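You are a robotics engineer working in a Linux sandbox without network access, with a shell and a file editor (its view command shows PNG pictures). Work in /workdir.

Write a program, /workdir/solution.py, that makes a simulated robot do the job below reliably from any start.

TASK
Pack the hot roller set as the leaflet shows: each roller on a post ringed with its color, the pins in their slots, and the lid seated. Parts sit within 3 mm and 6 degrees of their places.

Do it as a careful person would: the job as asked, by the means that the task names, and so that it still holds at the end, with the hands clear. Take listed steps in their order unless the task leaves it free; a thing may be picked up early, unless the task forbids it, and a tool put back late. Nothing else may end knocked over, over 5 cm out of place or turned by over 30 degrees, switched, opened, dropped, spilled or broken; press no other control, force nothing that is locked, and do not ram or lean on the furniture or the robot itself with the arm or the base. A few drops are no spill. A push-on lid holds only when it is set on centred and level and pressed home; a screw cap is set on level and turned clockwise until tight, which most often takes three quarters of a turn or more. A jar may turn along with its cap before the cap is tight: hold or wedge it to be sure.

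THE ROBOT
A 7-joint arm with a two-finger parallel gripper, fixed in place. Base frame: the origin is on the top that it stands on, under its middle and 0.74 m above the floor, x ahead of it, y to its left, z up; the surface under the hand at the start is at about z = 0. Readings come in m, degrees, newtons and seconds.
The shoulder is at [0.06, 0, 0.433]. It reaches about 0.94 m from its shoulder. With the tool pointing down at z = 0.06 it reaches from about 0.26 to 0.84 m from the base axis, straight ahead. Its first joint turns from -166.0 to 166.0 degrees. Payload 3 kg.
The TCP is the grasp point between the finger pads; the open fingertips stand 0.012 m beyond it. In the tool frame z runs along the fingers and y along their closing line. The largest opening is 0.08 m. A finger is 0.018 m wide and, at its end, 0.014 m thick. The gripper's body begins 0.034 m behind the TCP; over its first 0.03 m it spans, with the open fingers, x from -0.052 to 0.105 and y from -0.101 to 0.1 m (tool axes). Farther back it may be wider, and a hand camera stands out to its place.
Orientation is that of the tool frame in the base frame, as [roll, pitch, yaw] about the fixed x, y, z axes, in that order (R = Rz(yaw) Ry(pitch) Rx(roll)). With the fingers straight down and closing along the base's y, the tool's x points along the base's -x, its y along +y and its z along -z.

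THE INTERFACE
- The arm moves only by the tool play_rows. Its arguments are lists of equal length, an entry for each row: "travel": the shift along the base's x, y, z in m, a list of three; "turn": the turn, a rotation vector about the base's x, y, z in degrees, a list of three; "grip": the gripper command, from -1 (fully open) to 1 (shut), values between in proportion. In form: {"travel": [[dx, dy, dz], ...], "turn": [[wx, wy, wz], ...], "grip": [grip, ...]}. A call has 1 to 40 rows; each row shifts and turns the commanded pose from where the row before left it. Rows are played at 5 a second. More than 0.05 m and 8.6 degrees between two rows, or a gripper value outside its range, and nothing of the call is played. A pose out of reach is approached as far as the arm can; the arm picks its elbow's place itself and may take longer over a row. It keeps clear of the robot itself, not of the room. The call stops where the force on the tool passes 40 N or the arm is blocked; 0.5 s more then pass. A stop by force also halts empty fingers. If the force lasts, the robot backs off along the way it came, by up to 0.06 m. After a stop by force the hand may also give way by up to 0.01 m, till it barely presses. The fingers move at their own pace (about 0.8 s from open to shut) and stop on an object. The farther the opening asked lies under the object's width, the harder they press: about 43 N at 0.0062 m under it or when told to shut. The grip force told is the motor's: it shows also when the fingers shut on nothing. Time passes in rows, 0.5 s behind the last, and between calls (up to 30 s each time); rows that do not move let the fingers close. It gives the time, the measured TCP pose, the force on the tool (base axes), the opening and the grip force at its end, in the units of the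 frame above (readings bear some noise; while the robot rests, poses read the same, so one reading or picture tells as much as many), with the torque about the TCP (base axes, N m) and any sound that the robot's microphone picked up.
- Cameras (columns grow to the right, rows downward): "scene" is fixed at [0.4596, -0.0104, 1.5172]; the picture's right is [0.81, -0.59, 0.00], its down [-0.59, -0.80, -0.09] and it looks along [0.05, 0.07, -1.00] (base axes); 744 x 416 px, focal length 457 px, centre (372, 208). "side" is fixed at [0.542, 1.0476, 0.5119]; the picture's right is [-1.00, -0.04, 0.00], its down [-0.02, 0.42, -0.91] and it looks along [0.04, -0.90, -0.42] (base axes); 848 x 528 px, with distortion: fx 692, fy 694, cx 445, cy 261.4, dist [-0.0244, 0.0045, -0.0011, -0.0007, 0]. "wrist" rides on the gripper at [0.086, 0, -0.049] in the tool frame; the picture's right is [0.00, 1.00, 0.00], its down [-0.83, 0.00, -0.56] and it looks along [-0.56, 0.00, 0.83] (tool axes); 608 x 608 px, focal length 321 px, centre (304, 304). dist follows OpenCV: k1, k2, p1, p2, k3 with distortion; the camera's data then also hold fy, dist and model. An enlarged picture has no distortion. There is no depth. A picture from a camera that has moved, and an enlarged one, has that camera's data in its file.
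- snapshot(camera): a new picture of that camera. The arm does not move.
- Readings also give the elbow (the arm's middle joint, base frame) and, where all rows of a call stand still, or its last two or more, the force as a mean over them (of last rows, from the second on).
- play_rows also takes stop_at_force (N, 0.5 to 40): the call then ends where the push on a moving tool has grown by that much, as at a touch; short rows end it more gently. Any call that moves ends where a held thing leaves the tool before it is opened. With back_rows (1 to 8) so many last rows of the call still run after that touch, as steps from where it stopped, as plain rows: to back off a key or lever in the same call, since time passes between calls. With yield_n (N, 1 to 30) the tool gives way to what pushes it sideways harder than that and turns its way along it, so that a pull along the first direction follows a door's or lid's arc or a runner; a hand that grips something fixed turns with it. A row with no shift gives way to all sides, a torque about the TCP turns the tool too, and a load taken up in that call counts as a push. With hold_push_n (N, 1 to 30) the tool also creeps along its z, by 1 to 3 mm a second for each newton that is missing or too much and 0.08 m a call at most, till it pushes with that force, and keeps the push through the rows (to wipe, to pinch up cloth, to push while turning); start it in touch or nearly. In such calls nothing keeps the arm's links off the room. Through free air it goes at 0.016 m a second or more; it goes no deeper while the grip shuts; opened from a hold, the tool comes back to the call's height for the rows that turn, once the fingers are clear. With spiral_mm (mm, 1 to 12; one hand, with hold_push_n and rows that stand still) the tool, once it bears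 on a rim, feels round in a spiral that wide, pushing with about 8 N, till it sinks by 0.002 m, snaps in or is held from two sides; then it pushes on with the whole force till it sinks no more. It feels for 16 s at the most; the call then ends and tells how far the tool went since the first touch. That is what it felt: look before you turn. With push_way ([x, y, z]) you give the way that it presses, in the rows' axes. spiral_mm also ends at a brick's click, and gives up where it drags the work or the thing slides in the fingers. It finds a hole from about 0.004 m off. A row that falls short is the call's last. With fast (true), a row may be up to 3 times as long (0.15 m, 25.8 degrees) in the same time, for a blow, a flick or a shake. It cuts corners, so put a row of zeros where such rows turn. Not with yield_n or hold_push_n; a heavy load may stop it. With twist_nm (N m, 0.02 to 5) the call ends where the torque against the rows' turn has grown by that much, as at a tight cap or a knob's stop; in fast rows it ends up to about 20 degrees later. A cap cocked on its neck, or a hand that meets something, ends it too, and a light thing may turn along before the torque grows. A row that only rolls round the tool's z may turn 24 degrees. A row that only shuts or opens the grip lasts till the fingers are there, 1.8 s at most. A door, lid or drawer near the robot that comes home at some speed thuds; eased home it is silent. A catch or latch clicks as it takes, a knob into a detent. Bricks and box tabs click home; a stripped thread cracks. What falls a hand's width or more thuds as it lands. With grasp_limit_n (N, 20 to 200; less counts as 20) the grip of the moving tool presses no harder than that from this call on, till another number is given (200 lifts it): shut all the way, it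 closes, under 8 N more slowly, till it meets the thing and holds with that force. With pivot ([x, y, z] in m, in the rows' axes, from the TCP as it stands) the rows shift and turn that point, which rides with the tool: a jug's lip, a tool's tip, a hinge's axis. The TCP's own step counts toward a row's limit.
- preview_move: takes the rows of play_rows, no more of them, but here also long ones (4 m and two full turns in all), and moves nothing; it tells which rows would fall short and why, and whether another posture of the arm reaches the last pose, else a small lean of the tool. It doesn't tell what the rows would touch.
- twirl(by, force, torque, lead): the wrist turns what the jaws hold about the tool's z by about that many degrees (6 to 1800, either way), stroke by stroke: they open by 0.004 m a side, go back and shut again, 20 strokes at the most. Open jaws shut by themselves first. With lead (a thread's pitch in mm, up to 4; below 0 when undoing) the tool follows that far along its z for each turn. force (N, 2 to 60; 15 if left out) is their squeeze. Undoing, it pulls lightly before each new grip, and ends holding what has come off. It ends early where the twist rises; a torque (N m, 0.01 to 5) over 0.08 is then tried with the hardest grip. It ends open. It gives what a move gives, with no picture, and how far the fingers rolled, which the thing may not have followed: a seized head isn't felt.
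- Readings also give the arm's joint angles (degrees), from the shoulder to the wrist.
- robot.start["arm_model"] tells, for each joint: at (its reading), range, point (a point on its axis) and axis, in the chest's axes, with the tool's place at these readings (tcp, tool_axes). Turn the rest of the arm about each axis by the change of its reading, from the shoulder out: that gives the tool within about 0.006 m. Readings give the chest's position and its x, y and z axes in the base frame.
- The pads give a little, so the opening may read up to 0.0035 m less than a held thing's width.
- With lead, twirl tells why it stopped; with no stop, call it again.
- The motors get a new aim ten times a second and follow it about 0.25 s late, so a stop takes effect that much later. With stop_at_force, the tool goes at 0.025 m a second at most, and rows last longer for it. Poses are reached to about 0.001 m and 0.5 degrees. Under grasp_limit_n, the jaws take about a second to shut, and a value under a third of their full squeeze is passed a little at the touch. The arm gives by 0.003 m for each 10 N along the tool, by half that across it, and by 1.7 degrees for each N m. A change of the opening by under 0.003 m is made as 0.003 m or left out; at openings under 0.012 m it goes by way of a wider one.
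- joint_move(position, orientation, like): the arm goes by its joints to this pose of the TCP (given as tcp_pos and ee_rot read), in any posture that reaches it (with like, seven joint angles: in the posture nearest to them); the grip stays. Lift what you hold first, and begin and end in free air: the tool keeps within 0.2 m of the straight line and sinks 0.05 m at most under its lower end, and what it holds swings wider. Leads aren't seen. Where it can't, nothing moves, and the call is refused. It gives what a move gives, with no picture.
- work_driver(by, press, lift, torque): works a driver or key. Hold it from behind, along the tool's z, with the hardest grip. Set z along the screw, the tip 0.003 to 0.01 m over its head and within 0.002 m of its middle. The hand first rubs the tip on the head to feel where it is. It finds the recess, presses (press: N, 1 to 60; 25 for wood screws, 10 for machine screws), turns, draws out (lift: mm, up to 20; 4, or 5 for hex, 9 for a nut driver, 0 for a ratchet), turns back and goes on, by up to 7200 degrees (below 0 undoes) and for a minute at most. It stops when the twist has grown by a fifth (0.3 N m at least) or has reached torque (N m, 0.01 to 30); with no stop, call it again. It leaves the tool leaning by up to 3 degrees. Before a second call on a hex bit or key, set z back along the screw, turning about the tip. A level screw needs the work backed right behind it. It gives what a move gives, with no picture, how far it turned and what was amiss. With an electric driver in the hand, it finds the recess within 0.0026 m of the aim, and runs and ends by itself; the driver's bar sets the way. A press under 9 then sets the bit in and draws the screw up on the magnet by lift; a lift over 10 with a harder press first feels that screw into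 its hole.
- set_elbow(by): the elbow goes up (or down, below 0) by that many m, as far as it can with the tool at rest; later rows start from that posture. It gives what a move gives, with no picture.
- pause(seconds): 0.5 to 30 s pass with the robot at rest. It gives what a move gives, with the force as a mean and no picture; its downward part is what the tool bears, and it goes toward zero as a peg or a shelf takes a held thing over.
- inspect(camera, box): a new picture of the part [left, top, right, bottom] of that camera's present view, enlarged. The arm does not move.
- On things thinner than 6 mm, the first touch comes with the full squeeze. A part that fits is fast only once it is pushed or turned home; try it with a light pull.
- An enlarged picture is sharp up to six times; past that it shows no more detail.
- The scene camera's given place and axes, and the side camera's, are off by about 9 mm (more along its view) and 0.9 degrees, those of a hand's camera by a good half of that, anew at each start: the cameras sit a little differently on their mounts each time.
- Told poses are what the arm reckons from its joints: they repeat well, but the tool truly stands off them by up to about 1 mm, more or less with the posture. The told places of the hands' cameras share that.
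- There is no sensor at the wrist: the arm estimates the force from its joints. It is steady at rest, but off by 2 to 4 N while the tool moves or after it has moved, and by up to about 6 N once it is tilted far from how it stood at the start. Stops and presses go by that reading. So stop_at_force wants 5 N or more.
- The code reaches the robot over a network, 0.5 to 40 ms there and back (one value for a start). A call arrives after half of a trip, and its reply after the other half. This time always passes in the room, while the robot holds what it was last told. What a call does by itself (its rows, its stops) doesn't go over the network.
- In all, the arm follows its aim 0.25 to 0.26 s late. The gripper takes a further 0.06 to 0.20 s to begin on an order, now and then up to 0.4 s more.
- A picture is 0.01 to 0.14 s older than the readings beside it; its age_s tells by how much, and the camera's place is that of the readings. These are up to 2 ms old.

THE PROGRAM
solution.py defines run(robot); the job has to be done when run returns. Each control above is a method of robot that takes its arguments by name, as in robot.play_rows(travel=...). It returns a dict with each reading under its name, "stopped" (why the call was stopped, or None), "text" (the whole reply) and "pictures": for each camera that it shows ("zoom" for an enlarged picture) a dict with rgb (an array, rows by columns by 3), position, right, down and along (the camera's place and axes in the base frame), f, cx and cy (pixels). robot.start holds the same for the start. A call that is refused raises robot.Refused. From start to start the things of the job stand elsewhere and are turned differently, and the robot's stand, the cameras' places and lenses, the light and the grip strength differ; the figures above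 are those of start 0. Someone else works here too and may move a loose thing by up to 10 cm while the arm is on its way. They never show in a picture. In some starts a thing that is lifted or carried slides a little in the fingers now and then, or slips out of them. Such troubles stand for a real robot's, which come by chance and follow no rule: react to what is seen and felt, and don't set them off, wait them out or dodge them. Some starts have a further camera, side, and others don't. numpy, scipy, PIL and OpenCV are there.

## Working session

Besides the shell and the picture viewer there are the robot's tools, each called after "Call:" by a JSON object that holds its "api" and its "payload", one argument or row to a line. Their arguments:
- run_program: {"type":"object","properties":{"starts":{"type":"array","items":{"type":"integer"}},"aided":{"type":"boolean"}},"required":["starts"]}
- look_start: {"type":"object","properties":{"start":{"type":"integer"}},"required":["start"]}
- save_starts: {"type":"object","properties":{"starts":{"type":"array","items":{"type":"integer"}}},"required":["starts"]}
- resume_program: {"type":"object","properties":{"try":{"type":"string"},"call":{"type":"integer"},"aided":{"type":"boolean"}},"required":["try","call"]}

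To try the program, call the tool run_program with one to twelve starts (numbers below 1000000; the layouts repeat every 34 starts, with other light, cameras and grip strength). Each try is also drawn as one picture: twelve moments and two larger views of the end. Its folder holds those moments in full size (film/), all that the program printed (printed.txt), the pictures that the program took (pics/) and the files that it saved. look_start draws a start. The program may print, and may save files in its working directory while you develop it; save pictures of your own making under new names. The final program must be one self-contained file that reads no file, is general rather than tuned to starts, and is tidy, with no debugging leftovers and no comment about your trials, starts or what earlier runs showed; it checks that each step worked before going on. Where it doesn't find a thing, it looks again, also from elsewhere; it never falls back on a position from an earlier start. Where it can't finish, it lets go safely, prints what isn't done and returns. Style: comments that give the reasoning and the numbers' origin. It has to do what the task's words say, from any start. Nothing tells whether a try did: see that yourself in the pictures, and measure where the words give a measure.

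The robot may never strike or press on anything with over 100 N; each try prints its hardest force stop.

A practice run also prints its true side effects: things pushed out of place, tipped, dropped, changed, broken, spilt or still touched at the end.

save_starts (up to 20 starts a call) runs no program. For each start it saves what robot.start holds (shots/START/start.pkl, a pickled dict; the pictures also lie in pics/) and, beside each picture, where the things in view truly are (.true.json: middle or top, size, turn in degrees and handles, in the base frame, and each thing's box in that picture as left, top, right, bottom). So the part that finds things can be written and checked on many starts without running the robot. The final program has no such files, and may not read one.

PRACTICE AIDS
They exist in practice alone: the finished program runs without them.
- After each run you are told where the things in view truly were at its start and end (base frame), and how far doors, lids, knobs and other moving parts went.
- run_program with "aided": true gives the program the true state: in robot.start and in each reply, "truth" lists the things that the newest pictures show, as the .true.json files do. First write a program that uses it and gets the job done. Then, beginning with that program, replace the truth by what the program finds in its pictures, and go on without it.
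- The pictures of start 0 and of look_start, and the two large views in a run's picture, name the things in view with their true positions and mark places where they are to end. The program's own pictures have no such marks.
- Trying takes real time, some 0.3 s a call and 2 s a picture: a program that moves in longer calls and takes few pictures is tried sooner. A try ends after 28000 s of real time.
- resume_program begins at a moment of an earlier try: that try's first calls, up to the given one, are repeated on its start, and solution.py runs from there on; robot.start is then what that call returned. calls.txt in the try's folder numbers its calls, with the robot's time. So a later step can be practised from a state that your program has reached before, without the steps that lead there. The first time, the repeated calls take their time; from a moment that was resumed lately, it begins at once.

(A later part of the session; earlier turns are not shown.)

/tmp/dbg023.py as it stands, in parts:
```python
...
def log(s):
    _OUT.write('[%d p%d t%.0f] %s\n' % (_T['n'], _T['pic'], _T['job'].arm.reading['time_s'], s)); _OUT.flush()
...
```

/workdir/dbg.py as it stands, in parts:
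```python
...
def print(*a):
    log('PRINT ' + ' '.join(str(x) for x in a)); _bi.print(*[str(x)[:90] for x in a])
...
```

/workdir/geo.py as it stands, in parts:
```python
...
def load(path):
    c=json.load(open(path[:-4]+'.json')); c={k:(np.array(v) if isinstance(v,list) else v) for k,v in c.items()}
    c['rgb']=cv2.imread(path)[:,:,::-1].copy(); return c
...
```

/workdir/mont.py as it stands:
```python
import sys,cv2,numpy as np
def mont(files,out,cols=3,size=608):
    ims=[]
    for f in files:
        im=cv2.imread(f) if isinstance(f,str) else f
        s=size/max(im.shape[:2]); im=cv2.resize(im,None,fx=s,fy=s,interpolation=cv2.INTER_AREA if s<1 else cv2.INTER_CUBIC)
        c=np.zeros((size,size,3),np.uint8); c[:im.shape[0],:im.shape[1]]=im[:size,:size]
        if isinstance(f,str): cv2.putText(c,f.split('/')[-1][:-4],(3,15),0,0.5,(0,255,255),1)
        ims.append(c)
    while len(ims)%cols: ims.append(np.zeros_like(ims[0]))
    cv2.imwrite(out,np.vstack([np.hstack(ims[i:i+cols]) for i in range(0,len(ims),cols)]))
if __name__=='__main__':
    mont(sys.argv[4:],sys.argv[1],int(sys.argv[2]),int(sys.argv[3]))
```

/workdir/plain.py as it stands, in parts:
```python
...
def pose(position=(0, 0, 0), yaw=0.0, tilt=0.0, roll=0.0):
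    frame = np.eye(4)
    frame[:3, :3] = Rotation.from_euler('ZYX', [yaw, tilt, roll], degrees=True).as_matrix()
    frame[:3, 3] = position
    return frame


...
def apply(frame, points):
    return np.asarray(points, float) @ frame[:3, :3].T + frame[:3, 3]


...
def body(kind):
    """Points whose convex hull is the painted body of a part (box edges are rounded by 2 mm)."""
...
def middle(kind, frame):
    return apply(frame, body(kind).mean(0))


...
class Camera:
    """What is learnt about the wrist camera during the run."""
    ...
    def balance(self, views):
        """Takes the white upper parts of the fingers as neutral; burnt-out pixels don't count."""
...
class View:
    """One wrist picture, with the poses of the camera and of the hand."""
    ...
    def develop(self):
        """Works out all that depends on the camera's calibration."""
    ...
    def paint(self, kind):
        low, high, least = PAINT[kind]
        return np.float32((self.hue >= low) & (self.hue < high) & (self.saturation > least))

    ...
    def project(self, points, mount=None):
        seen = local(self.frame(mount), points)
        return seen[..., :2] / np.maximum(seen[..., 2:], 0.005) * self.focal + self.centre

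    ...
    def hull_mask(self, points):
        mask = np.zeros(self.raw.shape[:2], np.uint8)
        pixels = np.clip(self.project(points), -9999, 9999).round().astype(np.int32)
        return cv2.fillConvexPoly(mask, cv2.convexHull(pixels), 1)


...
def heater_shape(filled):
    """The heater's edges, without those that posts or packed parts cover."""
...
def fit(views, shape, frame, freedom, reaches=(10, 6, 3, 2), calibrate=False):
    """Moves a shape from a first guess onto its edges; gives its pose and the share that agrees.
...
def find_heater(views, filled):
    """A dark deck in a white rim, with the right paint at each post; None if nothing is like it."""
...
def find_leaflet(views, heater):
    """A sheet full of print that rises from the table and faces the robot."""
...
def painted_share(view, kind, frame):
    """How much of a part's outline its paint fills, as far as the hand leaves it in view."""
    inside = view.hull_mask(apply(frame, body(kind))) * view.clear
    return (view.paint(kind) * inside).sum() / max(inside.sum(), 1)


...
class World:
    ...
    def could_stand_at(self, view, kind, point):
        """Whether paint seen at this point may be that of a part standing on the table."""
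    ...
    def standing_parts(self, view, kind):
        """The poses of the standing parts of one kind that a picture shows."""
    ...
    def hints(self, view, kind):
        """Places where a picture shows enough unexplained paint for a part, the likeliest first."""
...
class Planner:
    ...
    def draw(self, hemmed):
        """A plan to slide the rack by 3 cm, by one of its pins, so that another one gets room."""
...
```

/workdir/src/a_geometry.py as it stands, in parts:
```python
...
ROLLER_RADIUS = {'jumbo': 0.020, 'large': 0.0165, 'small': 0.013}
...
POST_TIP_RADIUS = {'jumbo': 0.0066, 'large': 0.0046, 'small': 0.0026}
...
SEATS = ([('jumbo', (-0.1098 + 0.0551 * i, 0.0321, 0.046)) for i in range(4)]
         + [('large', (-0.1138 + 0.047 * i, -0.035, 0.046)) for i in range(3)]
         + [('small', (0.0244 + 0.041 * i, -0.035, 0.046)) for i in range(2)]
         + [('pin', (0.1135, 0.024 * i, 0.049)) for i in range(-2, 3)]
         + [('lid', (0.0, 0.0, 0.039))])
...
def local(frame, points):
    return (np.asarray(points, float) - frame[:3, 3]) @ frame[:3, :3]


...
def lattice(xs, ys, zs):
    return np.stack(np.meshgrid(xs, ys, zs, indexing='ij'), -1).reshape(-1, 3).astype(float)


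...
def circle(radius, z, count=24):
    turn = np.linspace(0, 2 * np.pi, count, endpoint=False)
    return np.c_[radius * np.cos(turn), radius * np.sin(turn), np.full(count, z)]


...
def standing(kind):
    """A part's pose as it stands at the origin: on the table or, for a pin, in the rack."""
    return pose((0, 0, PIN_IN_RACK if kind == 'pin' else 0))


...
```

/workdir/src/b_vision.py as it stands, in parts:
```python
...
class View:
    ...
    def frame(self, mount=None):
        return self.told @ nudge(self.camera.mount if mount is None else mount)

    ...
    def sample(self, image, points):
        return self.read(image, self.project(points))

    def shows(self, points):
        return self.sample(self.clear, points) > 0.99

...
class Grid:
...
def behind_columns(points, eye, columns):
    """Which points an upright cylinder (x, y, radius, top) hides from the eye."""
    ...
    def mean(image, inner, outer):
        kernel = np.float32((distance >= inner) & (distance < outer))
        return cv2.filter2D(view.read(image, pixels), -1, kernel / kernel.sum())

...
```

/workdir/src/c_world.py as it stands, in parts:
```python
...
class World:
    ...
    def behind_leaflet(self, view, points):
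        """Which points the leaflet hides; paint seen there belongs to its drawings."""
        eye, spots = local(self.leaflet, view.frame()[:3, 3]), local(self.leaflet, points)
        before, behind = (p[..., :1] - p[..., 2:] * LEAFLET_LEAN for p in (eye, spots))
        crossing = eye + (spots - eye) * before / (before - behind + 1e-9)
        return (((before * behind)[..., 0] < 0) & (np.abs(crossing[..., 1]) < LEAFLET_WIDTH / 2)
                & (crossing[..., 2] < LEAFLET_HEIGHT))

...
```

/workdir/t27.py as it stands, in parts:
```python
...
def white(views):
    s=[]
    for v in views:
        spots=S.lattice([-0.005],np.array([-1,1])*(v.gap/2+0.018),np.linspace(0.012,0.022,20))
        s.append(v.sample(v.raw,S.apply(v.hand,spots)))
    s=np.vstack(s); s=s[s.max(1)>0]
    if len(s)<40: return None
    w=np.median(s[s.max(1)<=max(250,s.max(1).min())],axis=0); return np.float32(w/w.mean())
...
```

View /workdir/pics/m185.png

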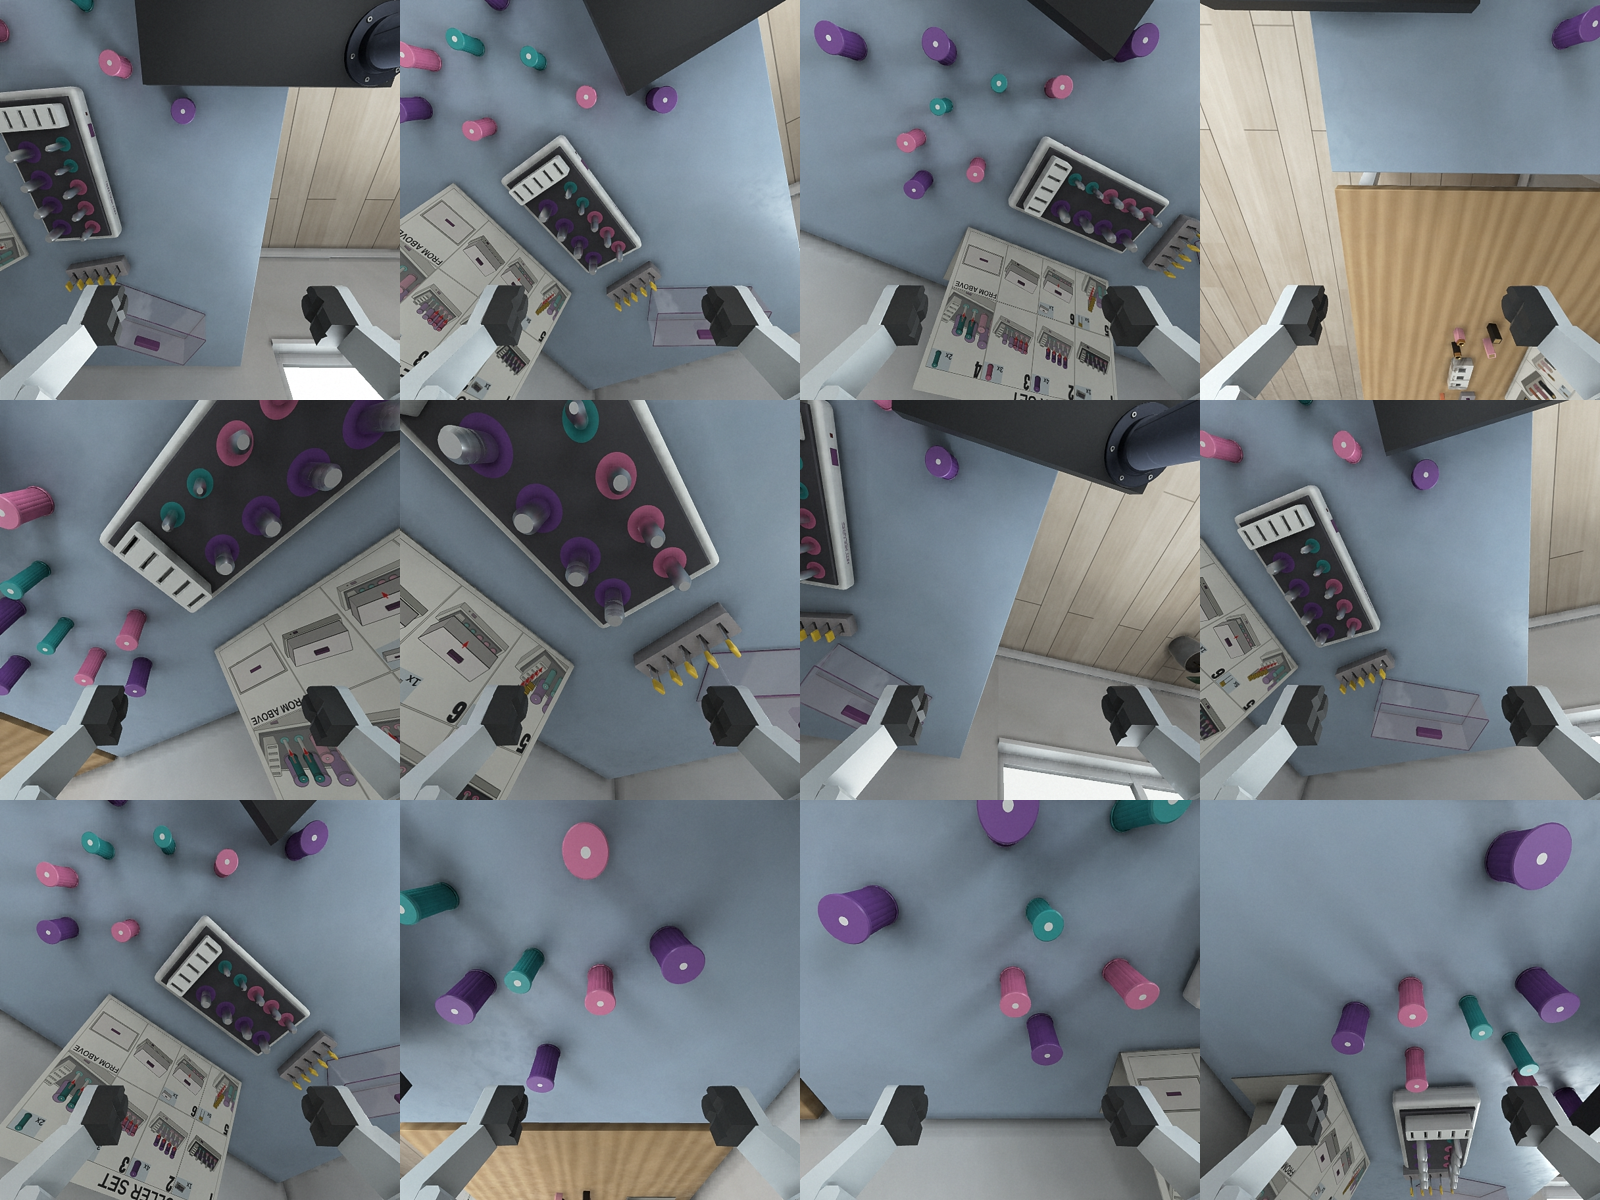

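```bash
cd /workdir && cat plain.py; sed -n 1,62p src/a_geometry.py
```

```text
"""Packs the hot roller set in the leaflet's order: jumbo, large and small rollers, pins, lid.

Everything is found with the wrist camera. A sweep over the table gives the layout; the heater,
whose shape is known, then serves to calibrate the camera's mount. Each part is looked at again
just before it is gripped, and its seat just before it is lowered. It goes down under a force
limit and is checked in a last picture. A part that gets away is sought, measured from several
sides and taken up as it lies. Lengths are in m, angles in degrees, poses are 4 x 4 matrices.
"""
import contextlib
import itertools
from dataclasses import dataclass

import cv2
import numpy as np
from scipy.ndimage import gaussian_filter, gaussian_filter1d
from scipy.optimize import least_squares
from scipy.spatial.distance import cdist
from scipy.spatial.transform import Rotation

# ---------------------------------------------------------------------------------------------
# The kit, as measured in close pictures from several sides. A thing's origin is the middle of
# its foot, with z up and x along its longer side.

ROLLER_RADIUS = {'jumbo': 0.020, 'large': 0.0165, 'small': 0.013}
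ROLLER_HEIGHT = 0.062
DOT_RADIUS = 0.0035                          # the white dot on a roller's closed end

PIN_HEIGHT = 0.062
PIN_HEAD = ((-0.0115, 0.0115), (-0.003, 0.003), (0.046, 0.062))     # x, y and z spans
PIN_LEGS = (-0.01, 0.01)                     # x of its two wires
PIN_LEAN = 0.0045                            # a slot's play lets the head lean so far either way
PIN_IN_RACK = 0.004                          # height of a pin's tips while it stands in the rack
RACK = ((-0.02, 0.02), (-0.077, 0.077), (0.0, 0.03))
RACK_SLOTS = 0.03 * np.arange(-2, 3)         # along its y

LID = ((-0.146, 0.146), (-0.0728, 0.0728), (0.0, 0.0805))
LID_HANDLE = ((-0.0343, 0.0343), (-0.0075, 0.0075), (0.082, 0.1003))

HEATER_BASE = ((-0.155, 0.155), (-0.08, 0.08), (0.0, 0.039))        # the lid rests on this
DECK = ((-0.141, 0.141), (-0.068, 0.068), (0.039, 0.046))         # and fits round this
PIN_BLOCK = ((0.0954, 0.1316), (-0.0582, 0.0582), (0.046, 0.072))
POST_TOP = 0.092
POST_TIP_RADIUS = {'jumbo': 0.0066, 'large': 0.0046, 'small': 0.0026}
# Where the parts' origins belong, in the heater's frame and in the leaflet's order.
SEATS = ([('jumbo', (-0.1098 + 0.0551 * i, 0.0321, 0.046)) for i in range(4)]
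         + [('large', (-0.1138 + 0.047 * i, -0.035, 0.046)) for i in range(3)]
         + [('small', (0.0244 + 0.041 * i, -0.035, 0.046)) for i in range(2)]
         + [('pin', (0.1135, 0.024 * i, 0.049)) for i in range(-2, 3)]
         + [('lid', (0.0, 0.0, 0.039))])
KINDS = list(dict.fromkeys(kind for kind, _ in SEATS))

# An A3 sheet that leans back by 30 degrees; its x points from its foot to its back.
LEAFLET_WIDTH, LEAFLET_HEIGHT, LEAFLET_LEAN = 0.42, 0.265, np.tan(np.radians(30))

# Hue span and least saturation of each paint, once the robot's white fingers are made neutral.
PAINT = {'jumbo': (262, 295, 0.25), 'lid': (295, 322, 0.25), 'large': (322, 360, 0.25),
         'small': (165, 195, 0.45), 'pin': (42, 62, 0.65)}
# Sums of red, green and blue that fall off at the edge of a paint, whatever lies behind it.
CONTRAST = {'jumbo': (0.4, -1, 0.6), 'lid': (0.6, -1, 0.4), 'large': (1, -0.9, -0.1),
            'small': (-1, 0.55, 0.45), 'pin': (0.5, 0.5, -1), 'paper': (1, 0, -0.7),
            'bright': (0.33, 0.33, 0.33), 'dark': (-0.33, -0.33, -0.33)}

# ---------------------------------------------------------------------------------------------
# The robot, from its data sheet, its arm model and pictures of it. The hand's frame is the
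# tool's, turned so that z points up the fingers and x the way the camera looks.

TOOL_TO_HAND = np.diag([-1.0, 1.0, -1.0])
CAMERA = (-0.086, 0.0, 0.049)
SHOULDER = np.array([0.06, 0.0, 0.433])
WRIST_HEIGHT, WRIST_OFFSET = 0.207, 0.088    # from the TCP to joint 6: up the hand, then across
UPPER_ARM, FOREARM = 0.3266, 0.3928
LINK_RADIUS, FOREARM_BEND = 0.065, 0.06      # the forearm meets the wrist from its left side
MAX_GAP = 0.08
PLATE = ((-0.20, 0.16), (-0.14, 0.23), (0.07, 0.10))                # the arm is bolted to this
FINGER = (((-0.009, 0.009), (0.0, 0.014), (-0.012, 0.006)),         # y counts from the pad
          ((-0.010, 0.010), (0.0, 0.017), (0.006, 0.010)),
          ((-0.010, 0.010), (0.0, 0.0215), (0.010, 0.016)),
          ((-0.011, 0.011), (0.0, 0.027), (0.016, 0.034)))
HAND_BODY = (((-0.024, 0.024), (-0.102, 0.102), (0.034, 0.05)),
             ((-0.032, 0.032), (-0.102, 0.102), (0.05, 0.107)),
             ((0.0, 0.052), (-0.016, 0.016), (0.04, 0.085)),        # connector
             ((-0.114, -0.075), (-0.015, 0.015), (0.046, 0.085)),   # camera
             ((-0.10, 0.0), (-0.012, 0.012), (0.065, 0.10)),        # its bracket
             ((-0.05, 0.05), (-0.09, 0.09), (0.107, 0.15)),
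             ((-0.05, 0.05), (-0.05, 0.05), (0.15, 0.28)))


# ---------------------------------------------------------------------------------------------
# Geometry

def pose(position=(0, 0, 0), yaw=0.0, tilt=0.0, roll=0.0):
    frame = np.eye(4)
    frame[:3, :3] = Rotation.from_euler('ZYX', [yaw, tilt, roll], degrees=True).as_matrix()
    frame[:3, 3] = position
    return frame


def nudge(change):
    """The pose for a shift and a rotation vector (radians), six numbers in all."""
    frame = np.eye(4)
    frame[:3, :3] = cv2.Rodrigues(np.array(change[3:], float))[0]
    frame[:3, 3] = change[:3]
    return frame


def apply(frame, points):
    return np.asarray(points, float) @ frame[:3, :3].T + frame[:3, 3]


def local(frame, points):
    return (np.asarray(points, float) - frame[:3, 3]) @ frame[:3, :3]


def raised(frame, height):
    return pose((0, 0, height)) @ frame


def angles(frame):
    """Yaw, tilt and roll, as pose() takes them."""
    return Rotation.from_matrix(frame[:3, :3]).as_euler('ZYX', degrees=True)


def apart(a, b):
    """Distance between two poses, seen from above."""
    return np.linalg.norm(a[:2, 3] - b[:2, 3])


def turned(a, b):
    """The angle between two poses' attitudes."""
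    return np.degrees(Rotation.from_matrix(a[:3, :3].T @ b[:3, :3]).magnitude())


def polar(point):
    """Distance from the arm's base axis, and bearing."""
    x, y = point[0] - SHOULDER[0], point[1] - SHOULDER[1]
    return np.hypot(x, y), np.degrees(np.arctan2(y, x))


def cartesian(radius, bearing, z):
    turn = np.radians(bearing)
    return np.array([SHOULDER[0] + radius * np.cos(turn), SHOULDER[1] + radius * np.sin(turn), z])


def lattice(xs, ys, zs):
    return np.stack(np.meshgrid(xs, ys, zs, indexing='ij'), -1).reshape(-1, 3).astype(float)


def corners(box):
    return lattice(*box)


def box_surface(box, step):
    points = lattice(*[np.linspace(lo, hi, int((hi - lo) / step) + 2) for lo, hi in box])
    low, high = np.array(box).T
    return points[((points == low) | (points == high)).any(1)]


def circle(radius, z, count=24):
    turn = np.linspace(0, 2 * np.pi, count, endpoint=False)
    return np.c_[radius * np.cos(turn), radius * np.sin(turn), np.full(count, z)]


def box_distance(boxes, points):
    """Distance of each point from the nearest box; below zero inside it."""
    boxes = np.asarray(boxes).reshape(-1, 3, 2)
    out = np.abs(points[:, None] - boxes.mean(2)) - np.ptp(boxes, axis=2) / 2
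    return (np.linalg.norm(np.maximum(out, 0), axis=2) + np.minimum(out.max(2), 0)).min(1)


def finger_boxes(gap):
    return [(x, sorted(side * (gap / 2 + np.array(y))), z)
            for x, y, z in FINGER for side in (-1, 1)]


def leaflet_points(across, heights):
    points = lattice([0], across, heights)
    points[:, 0] = points[:, 2] * LEAFLET_LEAN
    return points


def body(kind):
    """Points whose convex hull is the painted body of a part (box edges are rounded by 2 mm)."""
    if kind in ROLLER_RADIUS:
        return np.vstack([circle(ROLLER_RADIUS[kind], z) for z in (0, ROLLER_HEIGHT)])
    box = np.array(PIN_HEAD if kind == 'pin' else LID_HANDLE)
    ball = lattice([-1, 0, 1], [-1, 0, 1], [-1, 0, 1])
    ball = 0.002 * ball / np.maximum(np.linalg.norm(ball, axis=1), 1)[:, None]
    return (corners(box + (0.002, -0.002))[:, None] + ball).reshape(-1, 3)


def standing(kind):
    """A part's pose as it stands at the origin: on the table or, for a pin, in the rack."""
    return pose((0, 0, PIN_IN_RACK if kind == 'pin' else 0))


def lying(kind):
    """The pose of a roller or pin that lies on the table at the origin, its top toward +x."""
    return pose((-ROLLER_HEIGHT / 2, 0, ROLLER_RADIUS.get(kind, PIN_HEAD[1][1])), 0, 90) @ pose(yaw=90)


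def middle(kind, frame):
    return apply(frame, body(kind).mean(0))


# ---------------------------------------------------------------------------------------------
# Pictures

class Camera:
    """What is learnt about the wrist camera during the run."""

    def __init__(self):
        self.white = np.ones(3, np.float32)
        self.mount = np.zeros(6)             # how it sits off its told pose, as nudge() takes it

    def balance(self, views):
        """Takes the white upper parts of the fingers as neutral; burnt-out pixels don't count."""
        samples = []
        for view in views:
            spots = lattice([-0.005], np.array([-1, 1]) * (view.gap / 2 + 0.018),
                            np.linspace(0.012, 0.022, 20))
            samples.append(view.sample(view.raw, apply(view.hand, spots)))
        samples = np.vstack(samples)
        white = np.median(samples[samples.max(1) <= max(250, samples.max(1).min())], axis=0)
        self.white = (white / white.mean()).astype(np.float32)


class View:
    """One wrist picture, with the poses of the camera and of the hand."""

    def __init__(self, camera, picture, hand, gap, load=None):
        self.camera, self.hand, self.gap, self.load = camera, hand, gap, load
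        self.raw = np.ascontiguousarray(np.asarray(picture['rgb'])[..., :3])
        self.focal = picture['f']
        self.centre = np.array([picture['cx'], picture['cy']]) - 0.5   # counted from pixel middles
        left, _, right = np.linalg.svd(np.array([picture[k] for k in ('right', 'down', 'along')]).T)
        self.told = pose(picture['position'])
        self.told[:3, :3] = left @ right
        self.develop()

    def develop(self):
        """Works out all that depends on the camera's calibration."""
        # The hand, and what it holds (load: points in the hand's frame), hide part of the picture.
        solids = [corners(box) for box in finger_boxes(self.gap) + [HAND_BODY[0]]]
        solids += [] if self.load is None else [self.load]
        hidden = sum(self.hull_mask(apply(self.hand, solid)) for solid in solids)
        self.clear = np.float32(cv2.dilate(hidden, np.ones((13, 13), np.uint8)) == 0)
        self.rgb = self.raw.astype(np.float32) / self.camera.white
        # Ratios of the channels don't change with the light's strength; the 4 calms dark pixels.
        red, green, blue = np.log(cv2.GaussianBlur(self.rgb, (0, 0), 0.8) + 4).transpose(2, 0, 1)
        self.chroma = np.dstack([red - (green + blue) / 2, (green - blue) * 0.866])
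        self.hue = np.degrees(np.arctan2(self.chroma[..., 1], self.chroma[..., 0])) % 360
        self.saturation = np.linalg.norm(self.chroma, axis=2)
        self.grey = self.rgb.mean(2)

    def paint(self, kind):
        low, high, least = PAINT[kind]
        return np.float32((self.hue >= low) & (self.hue < high) & (self.saturation > least))

    def frame(self, mount=None):
        return self.told @ nudge(self.camera.mount if mount is None else mount)

    def project(self, points, mount=None):
        seen = local(self.frame(mount), points)
        return seen[..., :2] / np.maximum(seen[..., 2:], 0.005) * self.focal + self.centre

    def on_plane(self, pixels, z):
        """Where the rays of these pixels meet the height z (far off if they don't)."""
        frame = self.frame()
        flat = (np.asarray(pixels, float) - self.centre) / self.focal
        rays = flat @ frame[:3, :2].T + frame[:3, 2]
        return frame[:3, 3] + rays * (z - frame[2, 3]) / np.minimum(rays[..., 2:], -0.01)

    @staticmethod
    def read(image, pixels):
        """The image between its pixels; zero outside it."""
        pixels = np.clip(pixels, -9, 9999).astype(np.float32)
        if pixels.ndim == 2:
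            return cv2.remap(image, pixels[None], None, cv2.INTER_LINEAR)[0]
        return cv2.remap(image, pixels, None, cv2.INTER_LINEAR)

    def sample(self, image, points):
        return self.read(image, self.project(points))

    def shows(self, points):
        return self.sample(self.clear, points) > 0.99

    def slant(self, point):
        """How far off the vertical the camera sees a point."""
        sight = self.frame()[:3, 3] - point
        return np.degrees(np.arctan2(np.hypot(*sight[:2]), sight[2]))

    def hull_mask(self, points):
        mask = np.zeros(self.raw.shape[:2], np.uint8)
        pixels = np.clip(self.project(points), -9999, 9999).round().astype(np.int32)
        return cv2.fillConvexPoly(mask, cv2.convexHull(pixels), 1)


class Grid:
    """A raster on a horizontal rectangle, to lay pictures flat at a chosen height."""

    def __init__(self, low, high, step):
        self.low, self.step = np.array(low[:2], float), step
        self.x, self.y = np.meshgrid(np.arange(low[0], high[0], step),
                                     np.arange(low[1], high[1], step), indexing='ij')

    def points(self, z):
        return np.dstack([self.x, self.y, np.full_like(self.x, z)])

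    def mosaic(self, views, images, z):
        """The mean of the images over the views that show each cell; zero where none does."""
        total = weight = 0
        for view, image in zip(views, images):
            pixels = view.project(self.points(z))
            total = total + view.read(image * view.clear, pixels)
            weight = weight + view.read(view.clear, pixels)
        return total / np.maximum(weight, 0.5)


TABLE_AREA = ((-0.35, -1.0), (1.05, 1.0))    # all that the arm can reach, and a little more


def best_match(views, grid, template, allowed=lambda yaw: True):
    """Tries a template at every cell and yaw; gives the best pose and its score.

    The template is a list of (images, points, weight): the images, one for each view, should be
    high at the points, which share one height.
    """
    margin = int(max(np.hypot(p[:, 0], p[:, 1]).max() for _, p, _ in template) / grid.step) + 2
    layers = [np.pad(grid.mosaic(views, images, points[0, 2]) * weight / len(points), margin)
              for images, points, weight in template]
    rows, columns = grid.x.shape
    best = (None, -np.inf)
    for yaw in range(0, 360, 3):
        score = np.zeros((rows, columns), np.float32)
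        for layer, (_, points, _) in zip(layers, template):
            offsets = np.round(apply(pose(yaw=yaw), points)[:, :2] / grid.step).astype(int)
            for i, j in offsets + margin:
                score += layer[i:i + rows, j:j + columns]
< truncated lines 339-1617 >
...           seats = [seat for seat in seats if not world.is_seated(views, seat)]
            if not seats:
                return
        world.filled -= set(seats)
        self.doubt = point
        raise Setback(f'a {name(SEATS[seats[0]][0])} is not seated')

    # -- one part

    def mistrust(self, part):
        """Has a part's place looked at again; one that is askew has to be measured anew."""
        self.doubt = middle(part.kind, part.frame)
        if part.askew and part in self.world.loose:
            self.world.loose.remove(part)

    def approach(self, plan):
        """Brings the open hand over the part and measures it anew; False if the plan is void."""
        world, old = self.world, plan.part
        self.arm.set_gap(plan.grasp.view_gap)
        stood = world.slot(old) if old in world.racked() else old.frame
        self.travel(backed_off(plan.pick, HOVER))
        view = self.look()
        if old.askew:                        # it has just been measured, and from four sides
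            return old in world.loose
        seen = [part for part in world.parts(old.kind) if part.seen_in is view]
        part = min(seen, key=lambda part: apart(part.frame, old.frame), default=None)
        if old in world.loose:
            world.loose.remove(old)
        if part is None or apart(part.frame, old.frame) > 0.01:
            self.planner.mishaps.append(plan.pick)           # it may show better from elsewhere
            if world.missing(old.kind) > 0:
                self.mistrust(old)
            return False
        racked = world.racked()
        stands = world.slot(part) if part in racked else part.frame
        stands = min((stands @ turn for turn in symmetries(part.kind)),
                     key=lambda frame: turned(frame, stood))
        pick = stands @ np.linalg.inv(stood) @ plan.pick
        room = Bulk(plan.grasp.approach_gap).clearance(pick, world.obstacles(
            but=racked if part in racked else [part]))
        if turned(stands, stood) > 8 or room < 0:
            return False
        if plan.draws_rack:
            plan.place = pose((plan.place - plan.pick)[:3, 3]) @ pick
        plan.part, plan.pick = part, pick
        return True

    def lower_round(self, plan):
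        """Takes the open fingers down round the part; False if they come to bear on something."""
        arm, bulk, obstacles = self.arm, Bulk(plan.grasp.approach_gap), self.world.obstacles()
        # Two pins that lean together leave just a finger's thickness between them.
        entry = max((straddling(plan.pick, plan.part) @ pose((0, y, 0))
                     for y in sorted(np.linspace(-0.0035, 0.0035, 15), key=abs)),
                    key=lambda hand: round(bulk.distance(hand, obstacles), 4))
        height = HOVER - 0.01
        for y in (0, 0.0015, -0.0015):
            goal = entry @ pose((0, y, 0))
            arm.move(backed_off(goal, height))
            arm.move(goal, TOUCH)
            height = arm.hand[2, 3] - goal[2, 3]
            if height < 0.003:
                if apart(goal, plan.pick) > 0.001:
                    arm.move(plan.pick, TOUCH)
                return True
            height += 0.008
            arm.move(backed_off(goal, height))
        return False

    def grip(self, plan):
        arm, part = self.arm, plan.part
        arm.set_gap(plan.grasp.approach_gap)
        if self.lower_round(plan):
            arm.set_gap(0)
            if abs(arm.gap - plan.grasp.width) < 0.004:      # the pads give by up to 0.0035
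                return
            arm.set_gap(max(arm.gap + 0.006, plan.grasp.approach_gap))
        arm.move(backed_off(arm.hand, plan.pick[2, 3] + HOVER - arm.hand[2, 3]), TOUCH)
        self.mistrust(part)
        raise Setback(f'the fingers did not get hold of the {name(part.kind)}')

    def check_hold(self, stopped=None):
        """Makes sure that the carried part, if any, is still between the fingers."""
        if self.carried is None:
            return
        if stopped:                          # the fingers may not have closed on nothing yet
            self.arm.set_gap(0)
        if self.arm.gap < 0.002:
            self.carried, self.doubt = None, self.arm.hand[:3, 3]
            self.arm.wait(3)                 # for it to come to rest
            raise Setback(f'the {name(self.kind)} slipped out of the fingers')

    def draw_rack(self, plan):
        """Slides the rack along by the pin that is in the fingers."""
        arm, world = self.arm, self.world
        self.planner.may_draw = False
        # Off the slot's floor the pin doesn't press the rack onto the table. The 30 rows start
        # and end softly, or the other pins would be shaken against each other.
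        start, way = raised(plan.pick, 0.004), (plan.place - plan.pick)[:3, 3]
        arm.move(start)
        arm.follow([pose(way * np.sin(phase) ** 2) @ start for phase in np.linspace(0, np.pi / 2, 30)],
                   2 * TOUCH)
        arm.move(raised(arm.hand, -0.003))
        shift = pose(np.append((arm.hand - plan.pick)[:2, 3], 0))
        world.rack = shift @ world.rack
        for pin in world.racked():
            pin.frame, pin.distance = shift @ pin.frame, np.inf
        arm.set_gap(plan.grasp.release_gap)
        arm.move(backed_off(arm.hand, HOVER))
        self.doubt = world.rack[:3, 3]

    def lift(self, plan):
        self.world.loose.remove(plan.part)
        self.carried = plan
        # Slowly at first, so that the part slides off whatever it touches.
        self.check_hold(self.arm.move(raised(plan.pick, 0.03), TOUCH))
        self.check_hold(self.arm.move(raised(plan.pick, HOVER)))

    def aim(self, plan):
        """Looks at the part's place from straight above it; gives the hand's goal."""
        world, goal = self.world, plan.place
        if plan.seat is None:
            self.travel(self.bulk.lifted(goal, HOVER))
            self.look()
            if self.bulk.distance(goal, world.obstacles()) < 0:
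                raise Setback('the place is not free')
            return goal
        over_heater = np.linalg.inv(world.heater) @ goal
        self.travel(self.bulk.lifted(goal, CRUISE))
        if not world.measure_heater([self.picture()]):
            self.find_heater_again()
        goal = plan.place = world.heater @ over_heater
        if apart(goal, self.arm.hand) > 0.01 or turned(goal, self.arm.hand) > 8:
            self.travel(self.bulk.lifted(goal, CRUISE))
            world.measure_heater([self.picture()])
            goal = plan.place = world.heater @ over_heater
        if Bulk(plan.grasp.width).clearance(raised(goal, plan.drop), world.obstacles()) < -0.002:
            raise Setback('there is no room for the hand at the seat')
        return goal

    def put(self, plan):
        """Lowers the part under a force limit; where it meets an edge, tries again close by."""
        arm, kind = self.arm, self.kind
        # It may have slid down in the fingers by 5 mm. A touch higher up than this is a miss.
        limit = 0.012
        if plan.seat is not None and kind != 'lid':
            limit = ENGAGEMENT[kind] - (0.005 if kind == 'pin' else 0.016)
        for x, y in FEELING:
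            goal = self.aim(plan)
            goal = pose(apply(pose(yaw=angles(goal)[0]), (x, y, 0))) @ goal
            self.check_hold(arm.move(raised(goal, arm.hand[2, 3] - goal[2, 3] - 0.005)))
            # The arm gives by 3 mm under 10 N, which presses the lid home.
            press = 0.003 if kind == 'lid' else 0.001
            self.check_hold(arm.move(raised(goal, plan.drop - press), TOUCH))
            if arm.hand[2, 3] - goal[2, 3] < limit:
                return self.let_go()
            self.check_hold(arm.move(raised(arm.hand, 0.02)))
        raise Setback(f'the {name(kind)} does not go into its place')

    def let_go(self):
        plan, self.carried = self.carried, None
        self.arm.set_gap(plan.grasp.release_gap)
        self.doubt = middle(self.kind, self.arm.hand @ np.linalg.inv(plan.grasp.grip))
        self.arm.move(backed_off(self.arm.hand, HOVER + 0.01))

    def put_back(self):
        """Sets the carried part down where it came from or, failing that, where the hand is."""
        arm, pick = self.arm, self.carried.pick
        with contextlib.suppress(Setback):
            self.travel(raised(pick, HOVER))
        if self.carried is not None:
            arm.move(raised(arm.hand, pick[2, 3] - arm.hand[2, 3]), TOUCH)
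            self.let_go()

    def handle(self, plan):
        if not self.approach(plan):
            return
        self.grip(plan)
        if plan.draws_rack:
            return self.draw_rack(plan)
        self.lift(plan)
        self.put(plan)
        if plan.seat is not None:
            self.world.filled.add(plan.seat)
            self.doubt, self.arm.wary, self.planner.mishaps = None, False, []
            self.verify([plan.seat])

    # -- the whole of it

    def begin(self, kind):
        """What is due before a step of the leaflet."""
        world = self.world
        if kind == 'pin' and world.parts(kind):              # seen from afar, they can't be parted
            self.doubt = np.mean([pin.frame[:3, 3] for pin in world.parts(kind)], axis=0)
        if kind == 'lid':                                    # nothing can be mended under it
            self.go_over(world.heater[:3, 3], 0.22, past=-0.05)
            self.verify(sorted(world.filled))
        self.kind = kind

    def step(self):
        """Does the next thing that the state of the table calls for."""
        world = self.world
        if not self.surveyed:
            return self.survey()
        if self.carried is not None:
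            return self.put_back()
        kind = next(filter(world.open_seats, KINDS))
        if kind != self.kind:
            self.begin(kind)
        if self.doubt is not None or not world.parts(kind):
            near, self.doubt = self.doubt, None
            return self.seek(kind, near)
        plan = self.planner.choose(kind)
        if plan is None:
            self.mistrust(max(world.parts(kind), key=lambda part: (part.askew, part.distance)))
            raise Setback(f'no grip leaves room for the {name(kind)}')
        try:
            self.handle(plan)
        except Setback:
            self.planner.mishaps += [plan.pick, plan.place]
            raise

    def pack(self):
        most = idle = 0
        while len(self.world.filled) < len(SEATS) and idle < PATIENCE:
            try:
                self.step()
            except (Setback, self.robot.Refused) as trouble:
                print(f'Setback: {trouble}.')
            idle = 0 if len(self.world.filled) > most else idle + 1
            most = max(most, len(self.world.filled))

    def wind_up(self):
        """Leaves the hand empty and clear of everything, and says how far the job got."""
        with contextlib.suppress(Setback, self.robot.Refused):
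            if self.carried is not None:
                self.put_back()
            self.arm.move(self.bulk.lifted(self.arm.hand, CRUISE + HOVER), TOUCH)
        left = [f'{len(self.world.open_seats(kind))} x {name(kind)}'
                for kind in filter(self.world.open_seats, KINDS)]
        print(f'Not done; still to be packed: {", ".join(left)}.' if left
              else 'Done: all rollers and pins are packed and the lid is seated.')


def run(robot):
    job = Job(robot)
    try:
        job.pack()
    finally:
        job.wind_up()
"""Packs the hot roller set in the leaflet's order: jumbo, large and small rollers, pins, lid.

Everything is found with the wrist camera. A sweep over the table gives the layout; the heater,
whose shape is known, then serves to calibrate the camera's mount. Each part is looked at again
just before it is gripped, and its seat just before it is lowered. It goes down under a force
limit and is checked in a last picture. A part that gets away is sought, measured from several
sides and taken up as it lies. Lengths are in m, angles in degrees, poses are 4 x 4 matrices.
"""
import contextlib
import itertools
from dataclasses import dataclass

import cv2
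import numpy as np
from scipy.ndimage import gaussian_filter, gaussian_filter1d
from scipy.optimize import least_squares
from scipy.spatial.distance import cdist
from scipy.spatial.transform import Rotation

# ---------------------------------------------------------------------------------------------
# The kit, as measured in close pictures from several sides. A thing's origin is the middle of
# its foot, with z up and x along its longer side.

ROLLER_RADIUS = {'jumbo': 0.020, 'large': 0.0165, 'small': 0.013}
ROLLER_HEIGHT = 0.062
DOT_RADIUS = 0.0035                          # the white dot on a roller's closed end

PIN_HEIGHT = 0.062
PIN_HEAD = ((-0.0115, 0.0115), (-0.003, 0.003), (0.046, 0.062))     # x, y and z spans
PIN_LEGS = (-0.01, 0.01)                     # x of its two wires
PIN_LEAN = 0.0045                            # a slot's play lets the head lean so far either way
PIN_IN_RACK = 0.004                          # height of a pin's tips while it stands in the rack
RACK = ((-0.02, 0.02), (-0.077, 0.077), (0.0, 0.03))
RACK_SLOTS = 0.03 * np.arange(-2, 3)         # along its y

LID = ((-0.146, 0.146), (-0.0728, 0.0728), (0.0, 0.0805))
LID_HANDLE = ((-0.0343, 0.0343), (-0.0075, 0.0075), (0.082, 0.1003))

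HEATER_BASE = ((-0.155, 0.155), (-0.08, 0.08), (0.0, 0.039))        # the lid rests on this
DECK = ((-0.141, 0.141), (-0.068, 0.068), (0.039, 0.046))         # and fits round this
PIN_BLOCK = ((0.0954, 0.1316), (-0.0582, 0.0582), (0.046, 0.072))
HEATER_BODY = (HEATER_BASE, DECK, PIN_BLOCK)
POST_TOP = 0.092
POST_TIP_RADIUS = {'jumbo': 0.0066, 'large': 0.0046, 'small': 0.0026}
# Where the parts' origins belong, in the heater's frame and in the leaflet's order.
SEATS = ([('jumbo', (-0.1098 + 0.0551 * i, 0.0321, 0.046)) for i in range(4)]
         + [('large', (-0.1138 + 0.047 * i, -0.035, 0.046)) for i in range(3)]
         + [('small', (0.0244 + 0.041 * i, -0.035, 0.046)) for i in range(2)]
         + [('pin', (0.1135, 0.024 * i, 0.049)) for i in range(-2, 3)]
         + [('lid', (0.0, 0.0, 0.039))])
KINDS = list(dict.fromkeys(kind for kind, _ in SEATS))

# An A3 sheet that leans back by 30 degrees; its x points from its foot to its back.
LEAFLET_WIDTH, LEAFLET_HEIGHT, LEAFLET_LEAN = 0.42, 0.265, np.tan(np.radians(30))

# Hue span and least saturation of each paint, once the robot's white fingers are made neutral.
PAINT = {'jumbo': (262, 295, 0.25), 'lid': (295, 322, 0.25), 'large': (322, 360, 0.25),
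         'small': (165, 195, 0.45), 'pin': (42, 62, 0.65)}
# Sums of red, green and blue that fall off at the edge of a paint, whatever lies behind it.
CONTRAST = {'jumbo': (0.4, -1, 0.6), 'lid': (0.6, -1, 0.4), 'large': (1, -0.9, -0.1),
            'small': (-1, 0.55, 0.45), 'pin': (0.5, 0.5, -1), 'paper': (1, 0, -0.7),
            'bright': (0.33, 0.33, 0.33), 'dark': (-0.33, -0.33, -0.33)}
```

```bash
cd /workdir && rm plain.py && cat >> ld.py <<'E'
class Plain:
    """A run without ctx.pkl: hand poses from the camera's files; survey replayed."""
    def __init__(s,d):
        s.d=d if d.startswith('runs') else 'runs/'+d; s.fs=sorted(glob.glob(s.d+'/pics/*_wrist.png'),key=lambda f:int(f.split('/')[-1].split('_')[0]))[1:]; s.cam=S.Camera()
    def view(s,p,gap=0.08):
        pic=load(s.fs[p-1]); r,dn,al=(np.array(pic[k],float) for k in ('right','down','along'))
        y=r/np.linalg.norm(r); x=0.83*dn+0.56*al; x-=x@y*y; x/=np.linalg.norm(x); H=np.eye(4); H[:3,:3]=np.c_[x,y,np.cross(x,y)]
        H[:3,3]=np.array(pic['position'])-H[:3,:3]@S.CAMERA
        return S.View(s.cam,pic,H,gap)
    def survey(s):
        vs=[s.view(p) for p in range(1,8)]; s.cam.balance(vs); [v.develop() for v in vs]
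        w=s.w=S.World(); h=S.find_heater(vs,set()); s.cv=[s.view(p) for p in range(8,12)]
        w.heater,s.share=S.fit(s.cv,S.heater_shape(set()),h,S.ON_TABLE,reaches=(40,30,22,14,10,7,5,3,2,2),calibrate=True)
        [v.develop() for v in vs+s.cv]; w.leaflet=S.find_leaflet(vs,w.heater); s.vs=vs
        return w
E
cat > t29.py <<'E'
from ld import *
P=Plain('037_start185'); w=P.survey(); print(P.share,P.cam.white,P.cam.mount.round(4))
lid=S.pose((0.206,0.836,0),152); ims=[]
for p in (1,2,12,13):
    v=P.view(p); m=v.hull_mask(S.apply(lid,S.body('lid'))); inner=cv2.erode(m,np.ones((3,3),np.uint8))*v.clear>0
    print(p,inner.sum(),np.percentile(v.hue[inner],[10,50,90]).round(),np.percentile(v.saturation[inner],[10,50,90]).round(2),'share',round(S.painted_share(v,'lid',lid),2),[np.round(f[:3,3],3) for f in w.standing_parts(v,'lid')],'hints',np.round(w.hints(v,'lid'),2).tolist(), w.could_stand_at(v,'lid',S.middle('lid',lid)))
    c=v.project(S.middle('lid',lid)[None])[0].astype(int); box=(c[0]-60,c[1]-60,c[0]+60,c[1]+40)
    a=draw(v,S.apply(lid,S.body('lid')),box=box,scale=3); b=cv2.resize(np.uint8(v.paint('lid')[box[1]:box[3],box[0]:box[2]]*255),None,fx=3,fy=3,interpolation=0)
    ims.append(np.vstack([a,np.dstack([b]*3)]))
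cv2.imwrite('pics/l185.png',np.hstack(ims))
E
python3 t29.py
```

```text
0.983011583011583 [1.029148  0.9955157 0.9753363] [-0.0079 -0.0056  0.005  -0.0049  0.0059 -0.0095]
1 498 [283. 289. 291.] [0.35 0.42 0.46] share 0.0 [] hints [[0.19, 0.19, 0.04], [0.36, 0.15, 0.04]] True
2 157 [264. 289. 291.] [0.22 0.41 0.46] share 0.0 [] hints [[0.4, 0.02, 0.04], [0.38, 0.14, 0.04]] False
12 533 [284. 289. 291.] [0.36 0.43 0.48] share 0.0 [] hints [[0.18, 0.2, 0.04]] True
13 510 [284. 290. 292.] [0.34 0.42 0.48] share 0.0 [] hints [[0.38, 0.14, 0.04], [0.19, 0.2, 0.04]] True
```

View /workdir/pics/l185.png

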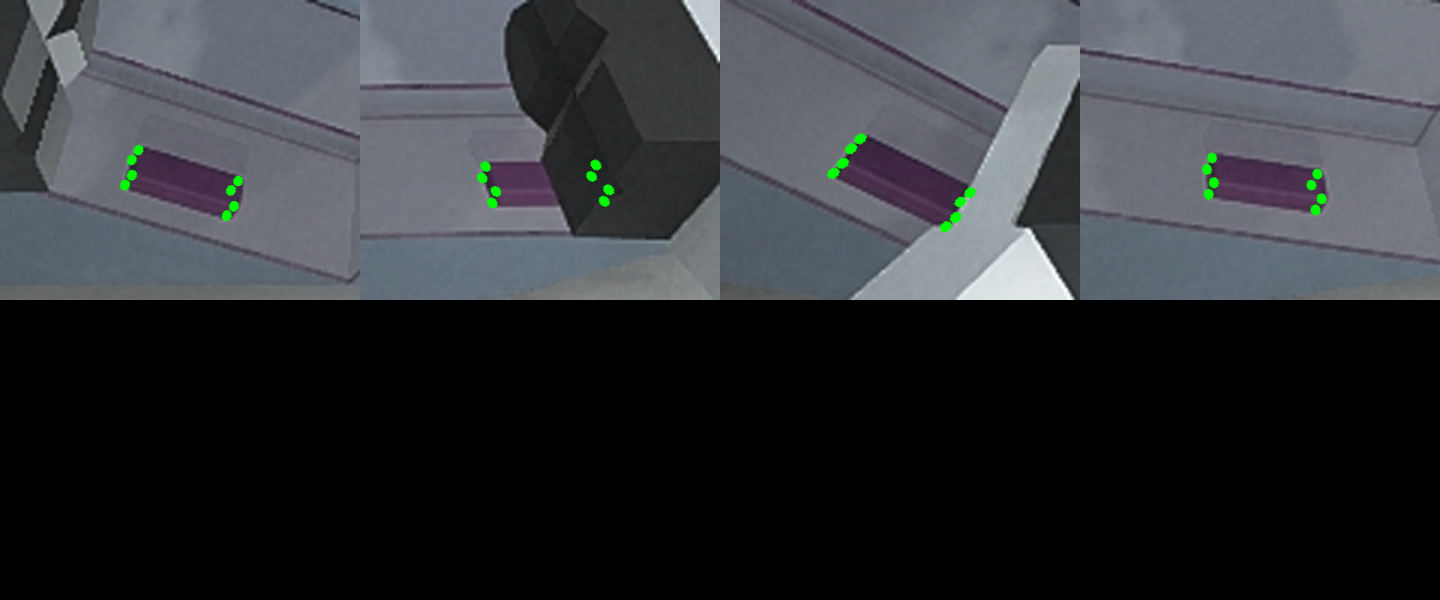

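```bash
cd /workdir && cat > t30.py <<'E'
from ld import *
import os,json
from multiprocessing import Pool
cv2.setNumThreads(1)
def things(layout):
    th={}
    for f in glob.glob(f'shots/{layout}/pics/*.true.json'):
        for t in json.load(open(f))['things']: th[(t['name'],tuple(t['centre']))]=t
    return list(th.values())
def med(s):
    s=np.vstack(s); s=s[s.max(1)>0]
    if not len(s): return np.full(3,np.nan)
    w=np.median(s[s.max(1)<=max(250,s.max(1).min())],axis=0); return w
def one(d):
    try:
        P=Plain(d); w=P.survey()
    except Exception as e: return None
    if P.share<.85: return None
    n=int(d.split('start')[1]); T=things(n%34); out={'n':n,'mount':P.cam.mount.copy(),'w0':P.cam.white.copy()}
    spots=S.lattice([-0.005],np.array([-1,1])*(0.04+0.018),np.linspace(0.012,0.022,20))
    out['w1']=med([v.sample(v.raw,S.apply(v.hand,spots)) for v in P.vs])
    blk=S.apply(w.heater,S.lattice(np.linspace(.104,.123,5),[-.036,-.012,.012,.036],[.072]))
    out['w2']=med([v.sample(v.raw,blk[v.shows(blk)]) for v in P.cv if v.shows(blk).any()])
    for k,r in S.ROLLER_RADIUS.items():
        pts=np.vstack([S.apply(w.heater,S.circle(.8*r,0,16)+at) for kk,at in S.SEATS if kk==k]); s=[]
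        for v in P.cv:
            eye=S.local(w.heater,v.frame()[:3,3]); cols=np.array([(x,y,S.POST_TIP_RADIUS[kk]+.005,S.POST_TOP) for kk,(x,y,z) in S.SEATS[:9]])
            ok=v.shows(pts)&~S.behind_columns(S.local(w.heater,pts),eye,cols)
            if ok.any(): s.append(v.sample(v.raw,pts[ok]))
        out['ring_'+k]=med(s)
    for k in S.KINDS:
        s=[]
        for t in T:
            if (k+' roller' if k in S.ROLLER_RADIUS else 'roller '+k)!=t['name']: continue
            f=S.pose((*t['centre'][:2],0),t['yaw'])@S.standing(k)
            for v in P.vs+P.cv:
                if S.local(v.frame(),f[:3,3])[2]<.1 or w.behind_leaflet(v,S.middle(k,f)): continue
                m=cv2.erode(v.hull_mask(S.apply(f,S.body(k))),np.ones((5,5) if k!='pin' else (3,3),np.uint8))*v.clear>0
                if m.any(): s.append(v.raw[m].astype(float))
        out[k]=np.vstack(s)[::3] if s else None
    return out
if __name__=='__main__':
    seen={}
    for d in sorted(glob.glob('runs/0[1-3]*_start*')):
        if len(glob.glob(d+'/pics/*_wrist.png'))>20 and d[5:8] not in('024','025','028'): seen[d.split('start')[1]]=d
    with Pool(2) as P: R=[r for r in P.map(one,list(seen.values())) if r]
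    pickle.dump(R,open('white.pkl','wb')); print(len(seen),len(R))
E
OMP_NUM_THREADS=1 OPENBLAS_NUM_THREADS=1 timeout 570 python3 t30.py && cat > t31.py <<'E'
import pickle,numpy as np
R=pickle.load(open('white.pkl','rb'))
def chroma(rgb,w):
    w=w/w.mean(); r,g,b=np.log(np.atleast_2d(rgb)/w+4).T; return np.c_[r-(g+b)/2,(g-b)*.866]
def hs(rgb,w):
    c=np.median(chroma(rgb,w),0); return np.degrees(np.arctan2(c[1],c[0]))%360,np.hypot(*c)
for r in R:
    rings=np.mean([np.log(r['ring_'+k]+4) for k in('jumbo','large','small')],0); r['rg']=rings-rings.mean()
ref=np.median([r['rg']-np.log(r['w1']/r['w1'].mean()) for r in R],0)
for r in R: r['w3']=np.exp(r['rg']-ref)
for wn in('w0','w1','w2','w3'):
    print(wn)
    for k in('jumbo','lid','large','small','pin'):
        H=np.array([hs(r[k],r[wn]) for r in R if r[k] is not None and np.isfinite(r[wn]).all()])
        print('  %-6s n%d hue'%(k,len(H)),np.percentile(H[:,0],[0,5,50,95,100]).round(),'sd %.1f'%H[:,0].std(),'sat',np.percentile(H[:,1],[0,50,100]).round(2))
for r in R:
    if r['n']==185 or abs(r['w0']-r['w1']/r['w1'].mean()).max()>.03: print(r['n'],(r['mount'][:3]*1000).round(),*[(r[w]/r[w].mean()).round(2) for w in('w0','w1','w2','w3')])
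E
python3 t31.py
```

```text
80 79
w0
  jumbo  n79 hue [272. 280. 284. 287. 291.] sd 2.8 sat [0.46 0.53 0.58]
  lid    n79 hue [289. 298. 304. 308. 313.] sd 3.9 sat [0.39 0.46 0.5 ]
  large  n79 hue [321. 327. 332. 336. 337.] sd 2.7 sat [0.41 0.5  0.55]
  small  n79 hue [176. 179. 180. 182. 183.] sd 0.9 sat [0.8  0.92 1.01]
  pin    n79 hue [47. 48. 50. 52. 54.] sd 1.2 sat [0.67 0.99 1.26]
w1
  jumbo  n78 hue [281. 282. 284. 287. 288.] sd 1.6 sat [0.49 0.52 0.58]
  lid    n78 hue [300. 302. 305. 308. 310.] sd 2.0 sat [0.39 0.46 0.5 ]
  large  n78 hue [328. 330. 332. 335. 337.] sd 1.6 sat [0.44 0.5  0.53]
  small  n78 hue [178. 179. 180. 181. 183.] sd 0.6 sat [0.84 0.91 1.  ]
  pin    n78 hue [47. 49. 50. 52. 52.] sd 1.0 sat [0.69 0.99 1.24]
w2
  jumbo  n79 hue [277. 278. 280. 282. 283.] sd 1.4 sat [0.49 0.54 0.59]
  lid    n79 hue [294. 297. 300. 302. 308.] sd 2.1 sat [0.39 0.46 0.5 ]
  large  n79 hue [323. 326. 328. 331. 334.] sd 1.7 sat [0.43 0.48 0.51]
  small  n79 hue [180. 181. 181. 182. 183.] sd 0.6 sat [0.86 0.94 1.05]
  pin    n79 hue [48. 49. 51. 52. 53.] sd 1.0 sat [0.67 0.95 1.21]
w3Traceback (most recent call last):
  File "/workdir/t31.py", line 15, in <module>
    print('  %-6s n%d hue'%(k,len(H)),np.percentile(H[:,0],[0,5,50,95,100]).round(),'sd %.1f'%H[:,0].std(),'sat',np.percentile(H[:,1],[0,50,100]).round(2))
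                                                    ~^^^^^
IndexError: too many indices for array: array is 1-dimensional, but 2 were indexed
```

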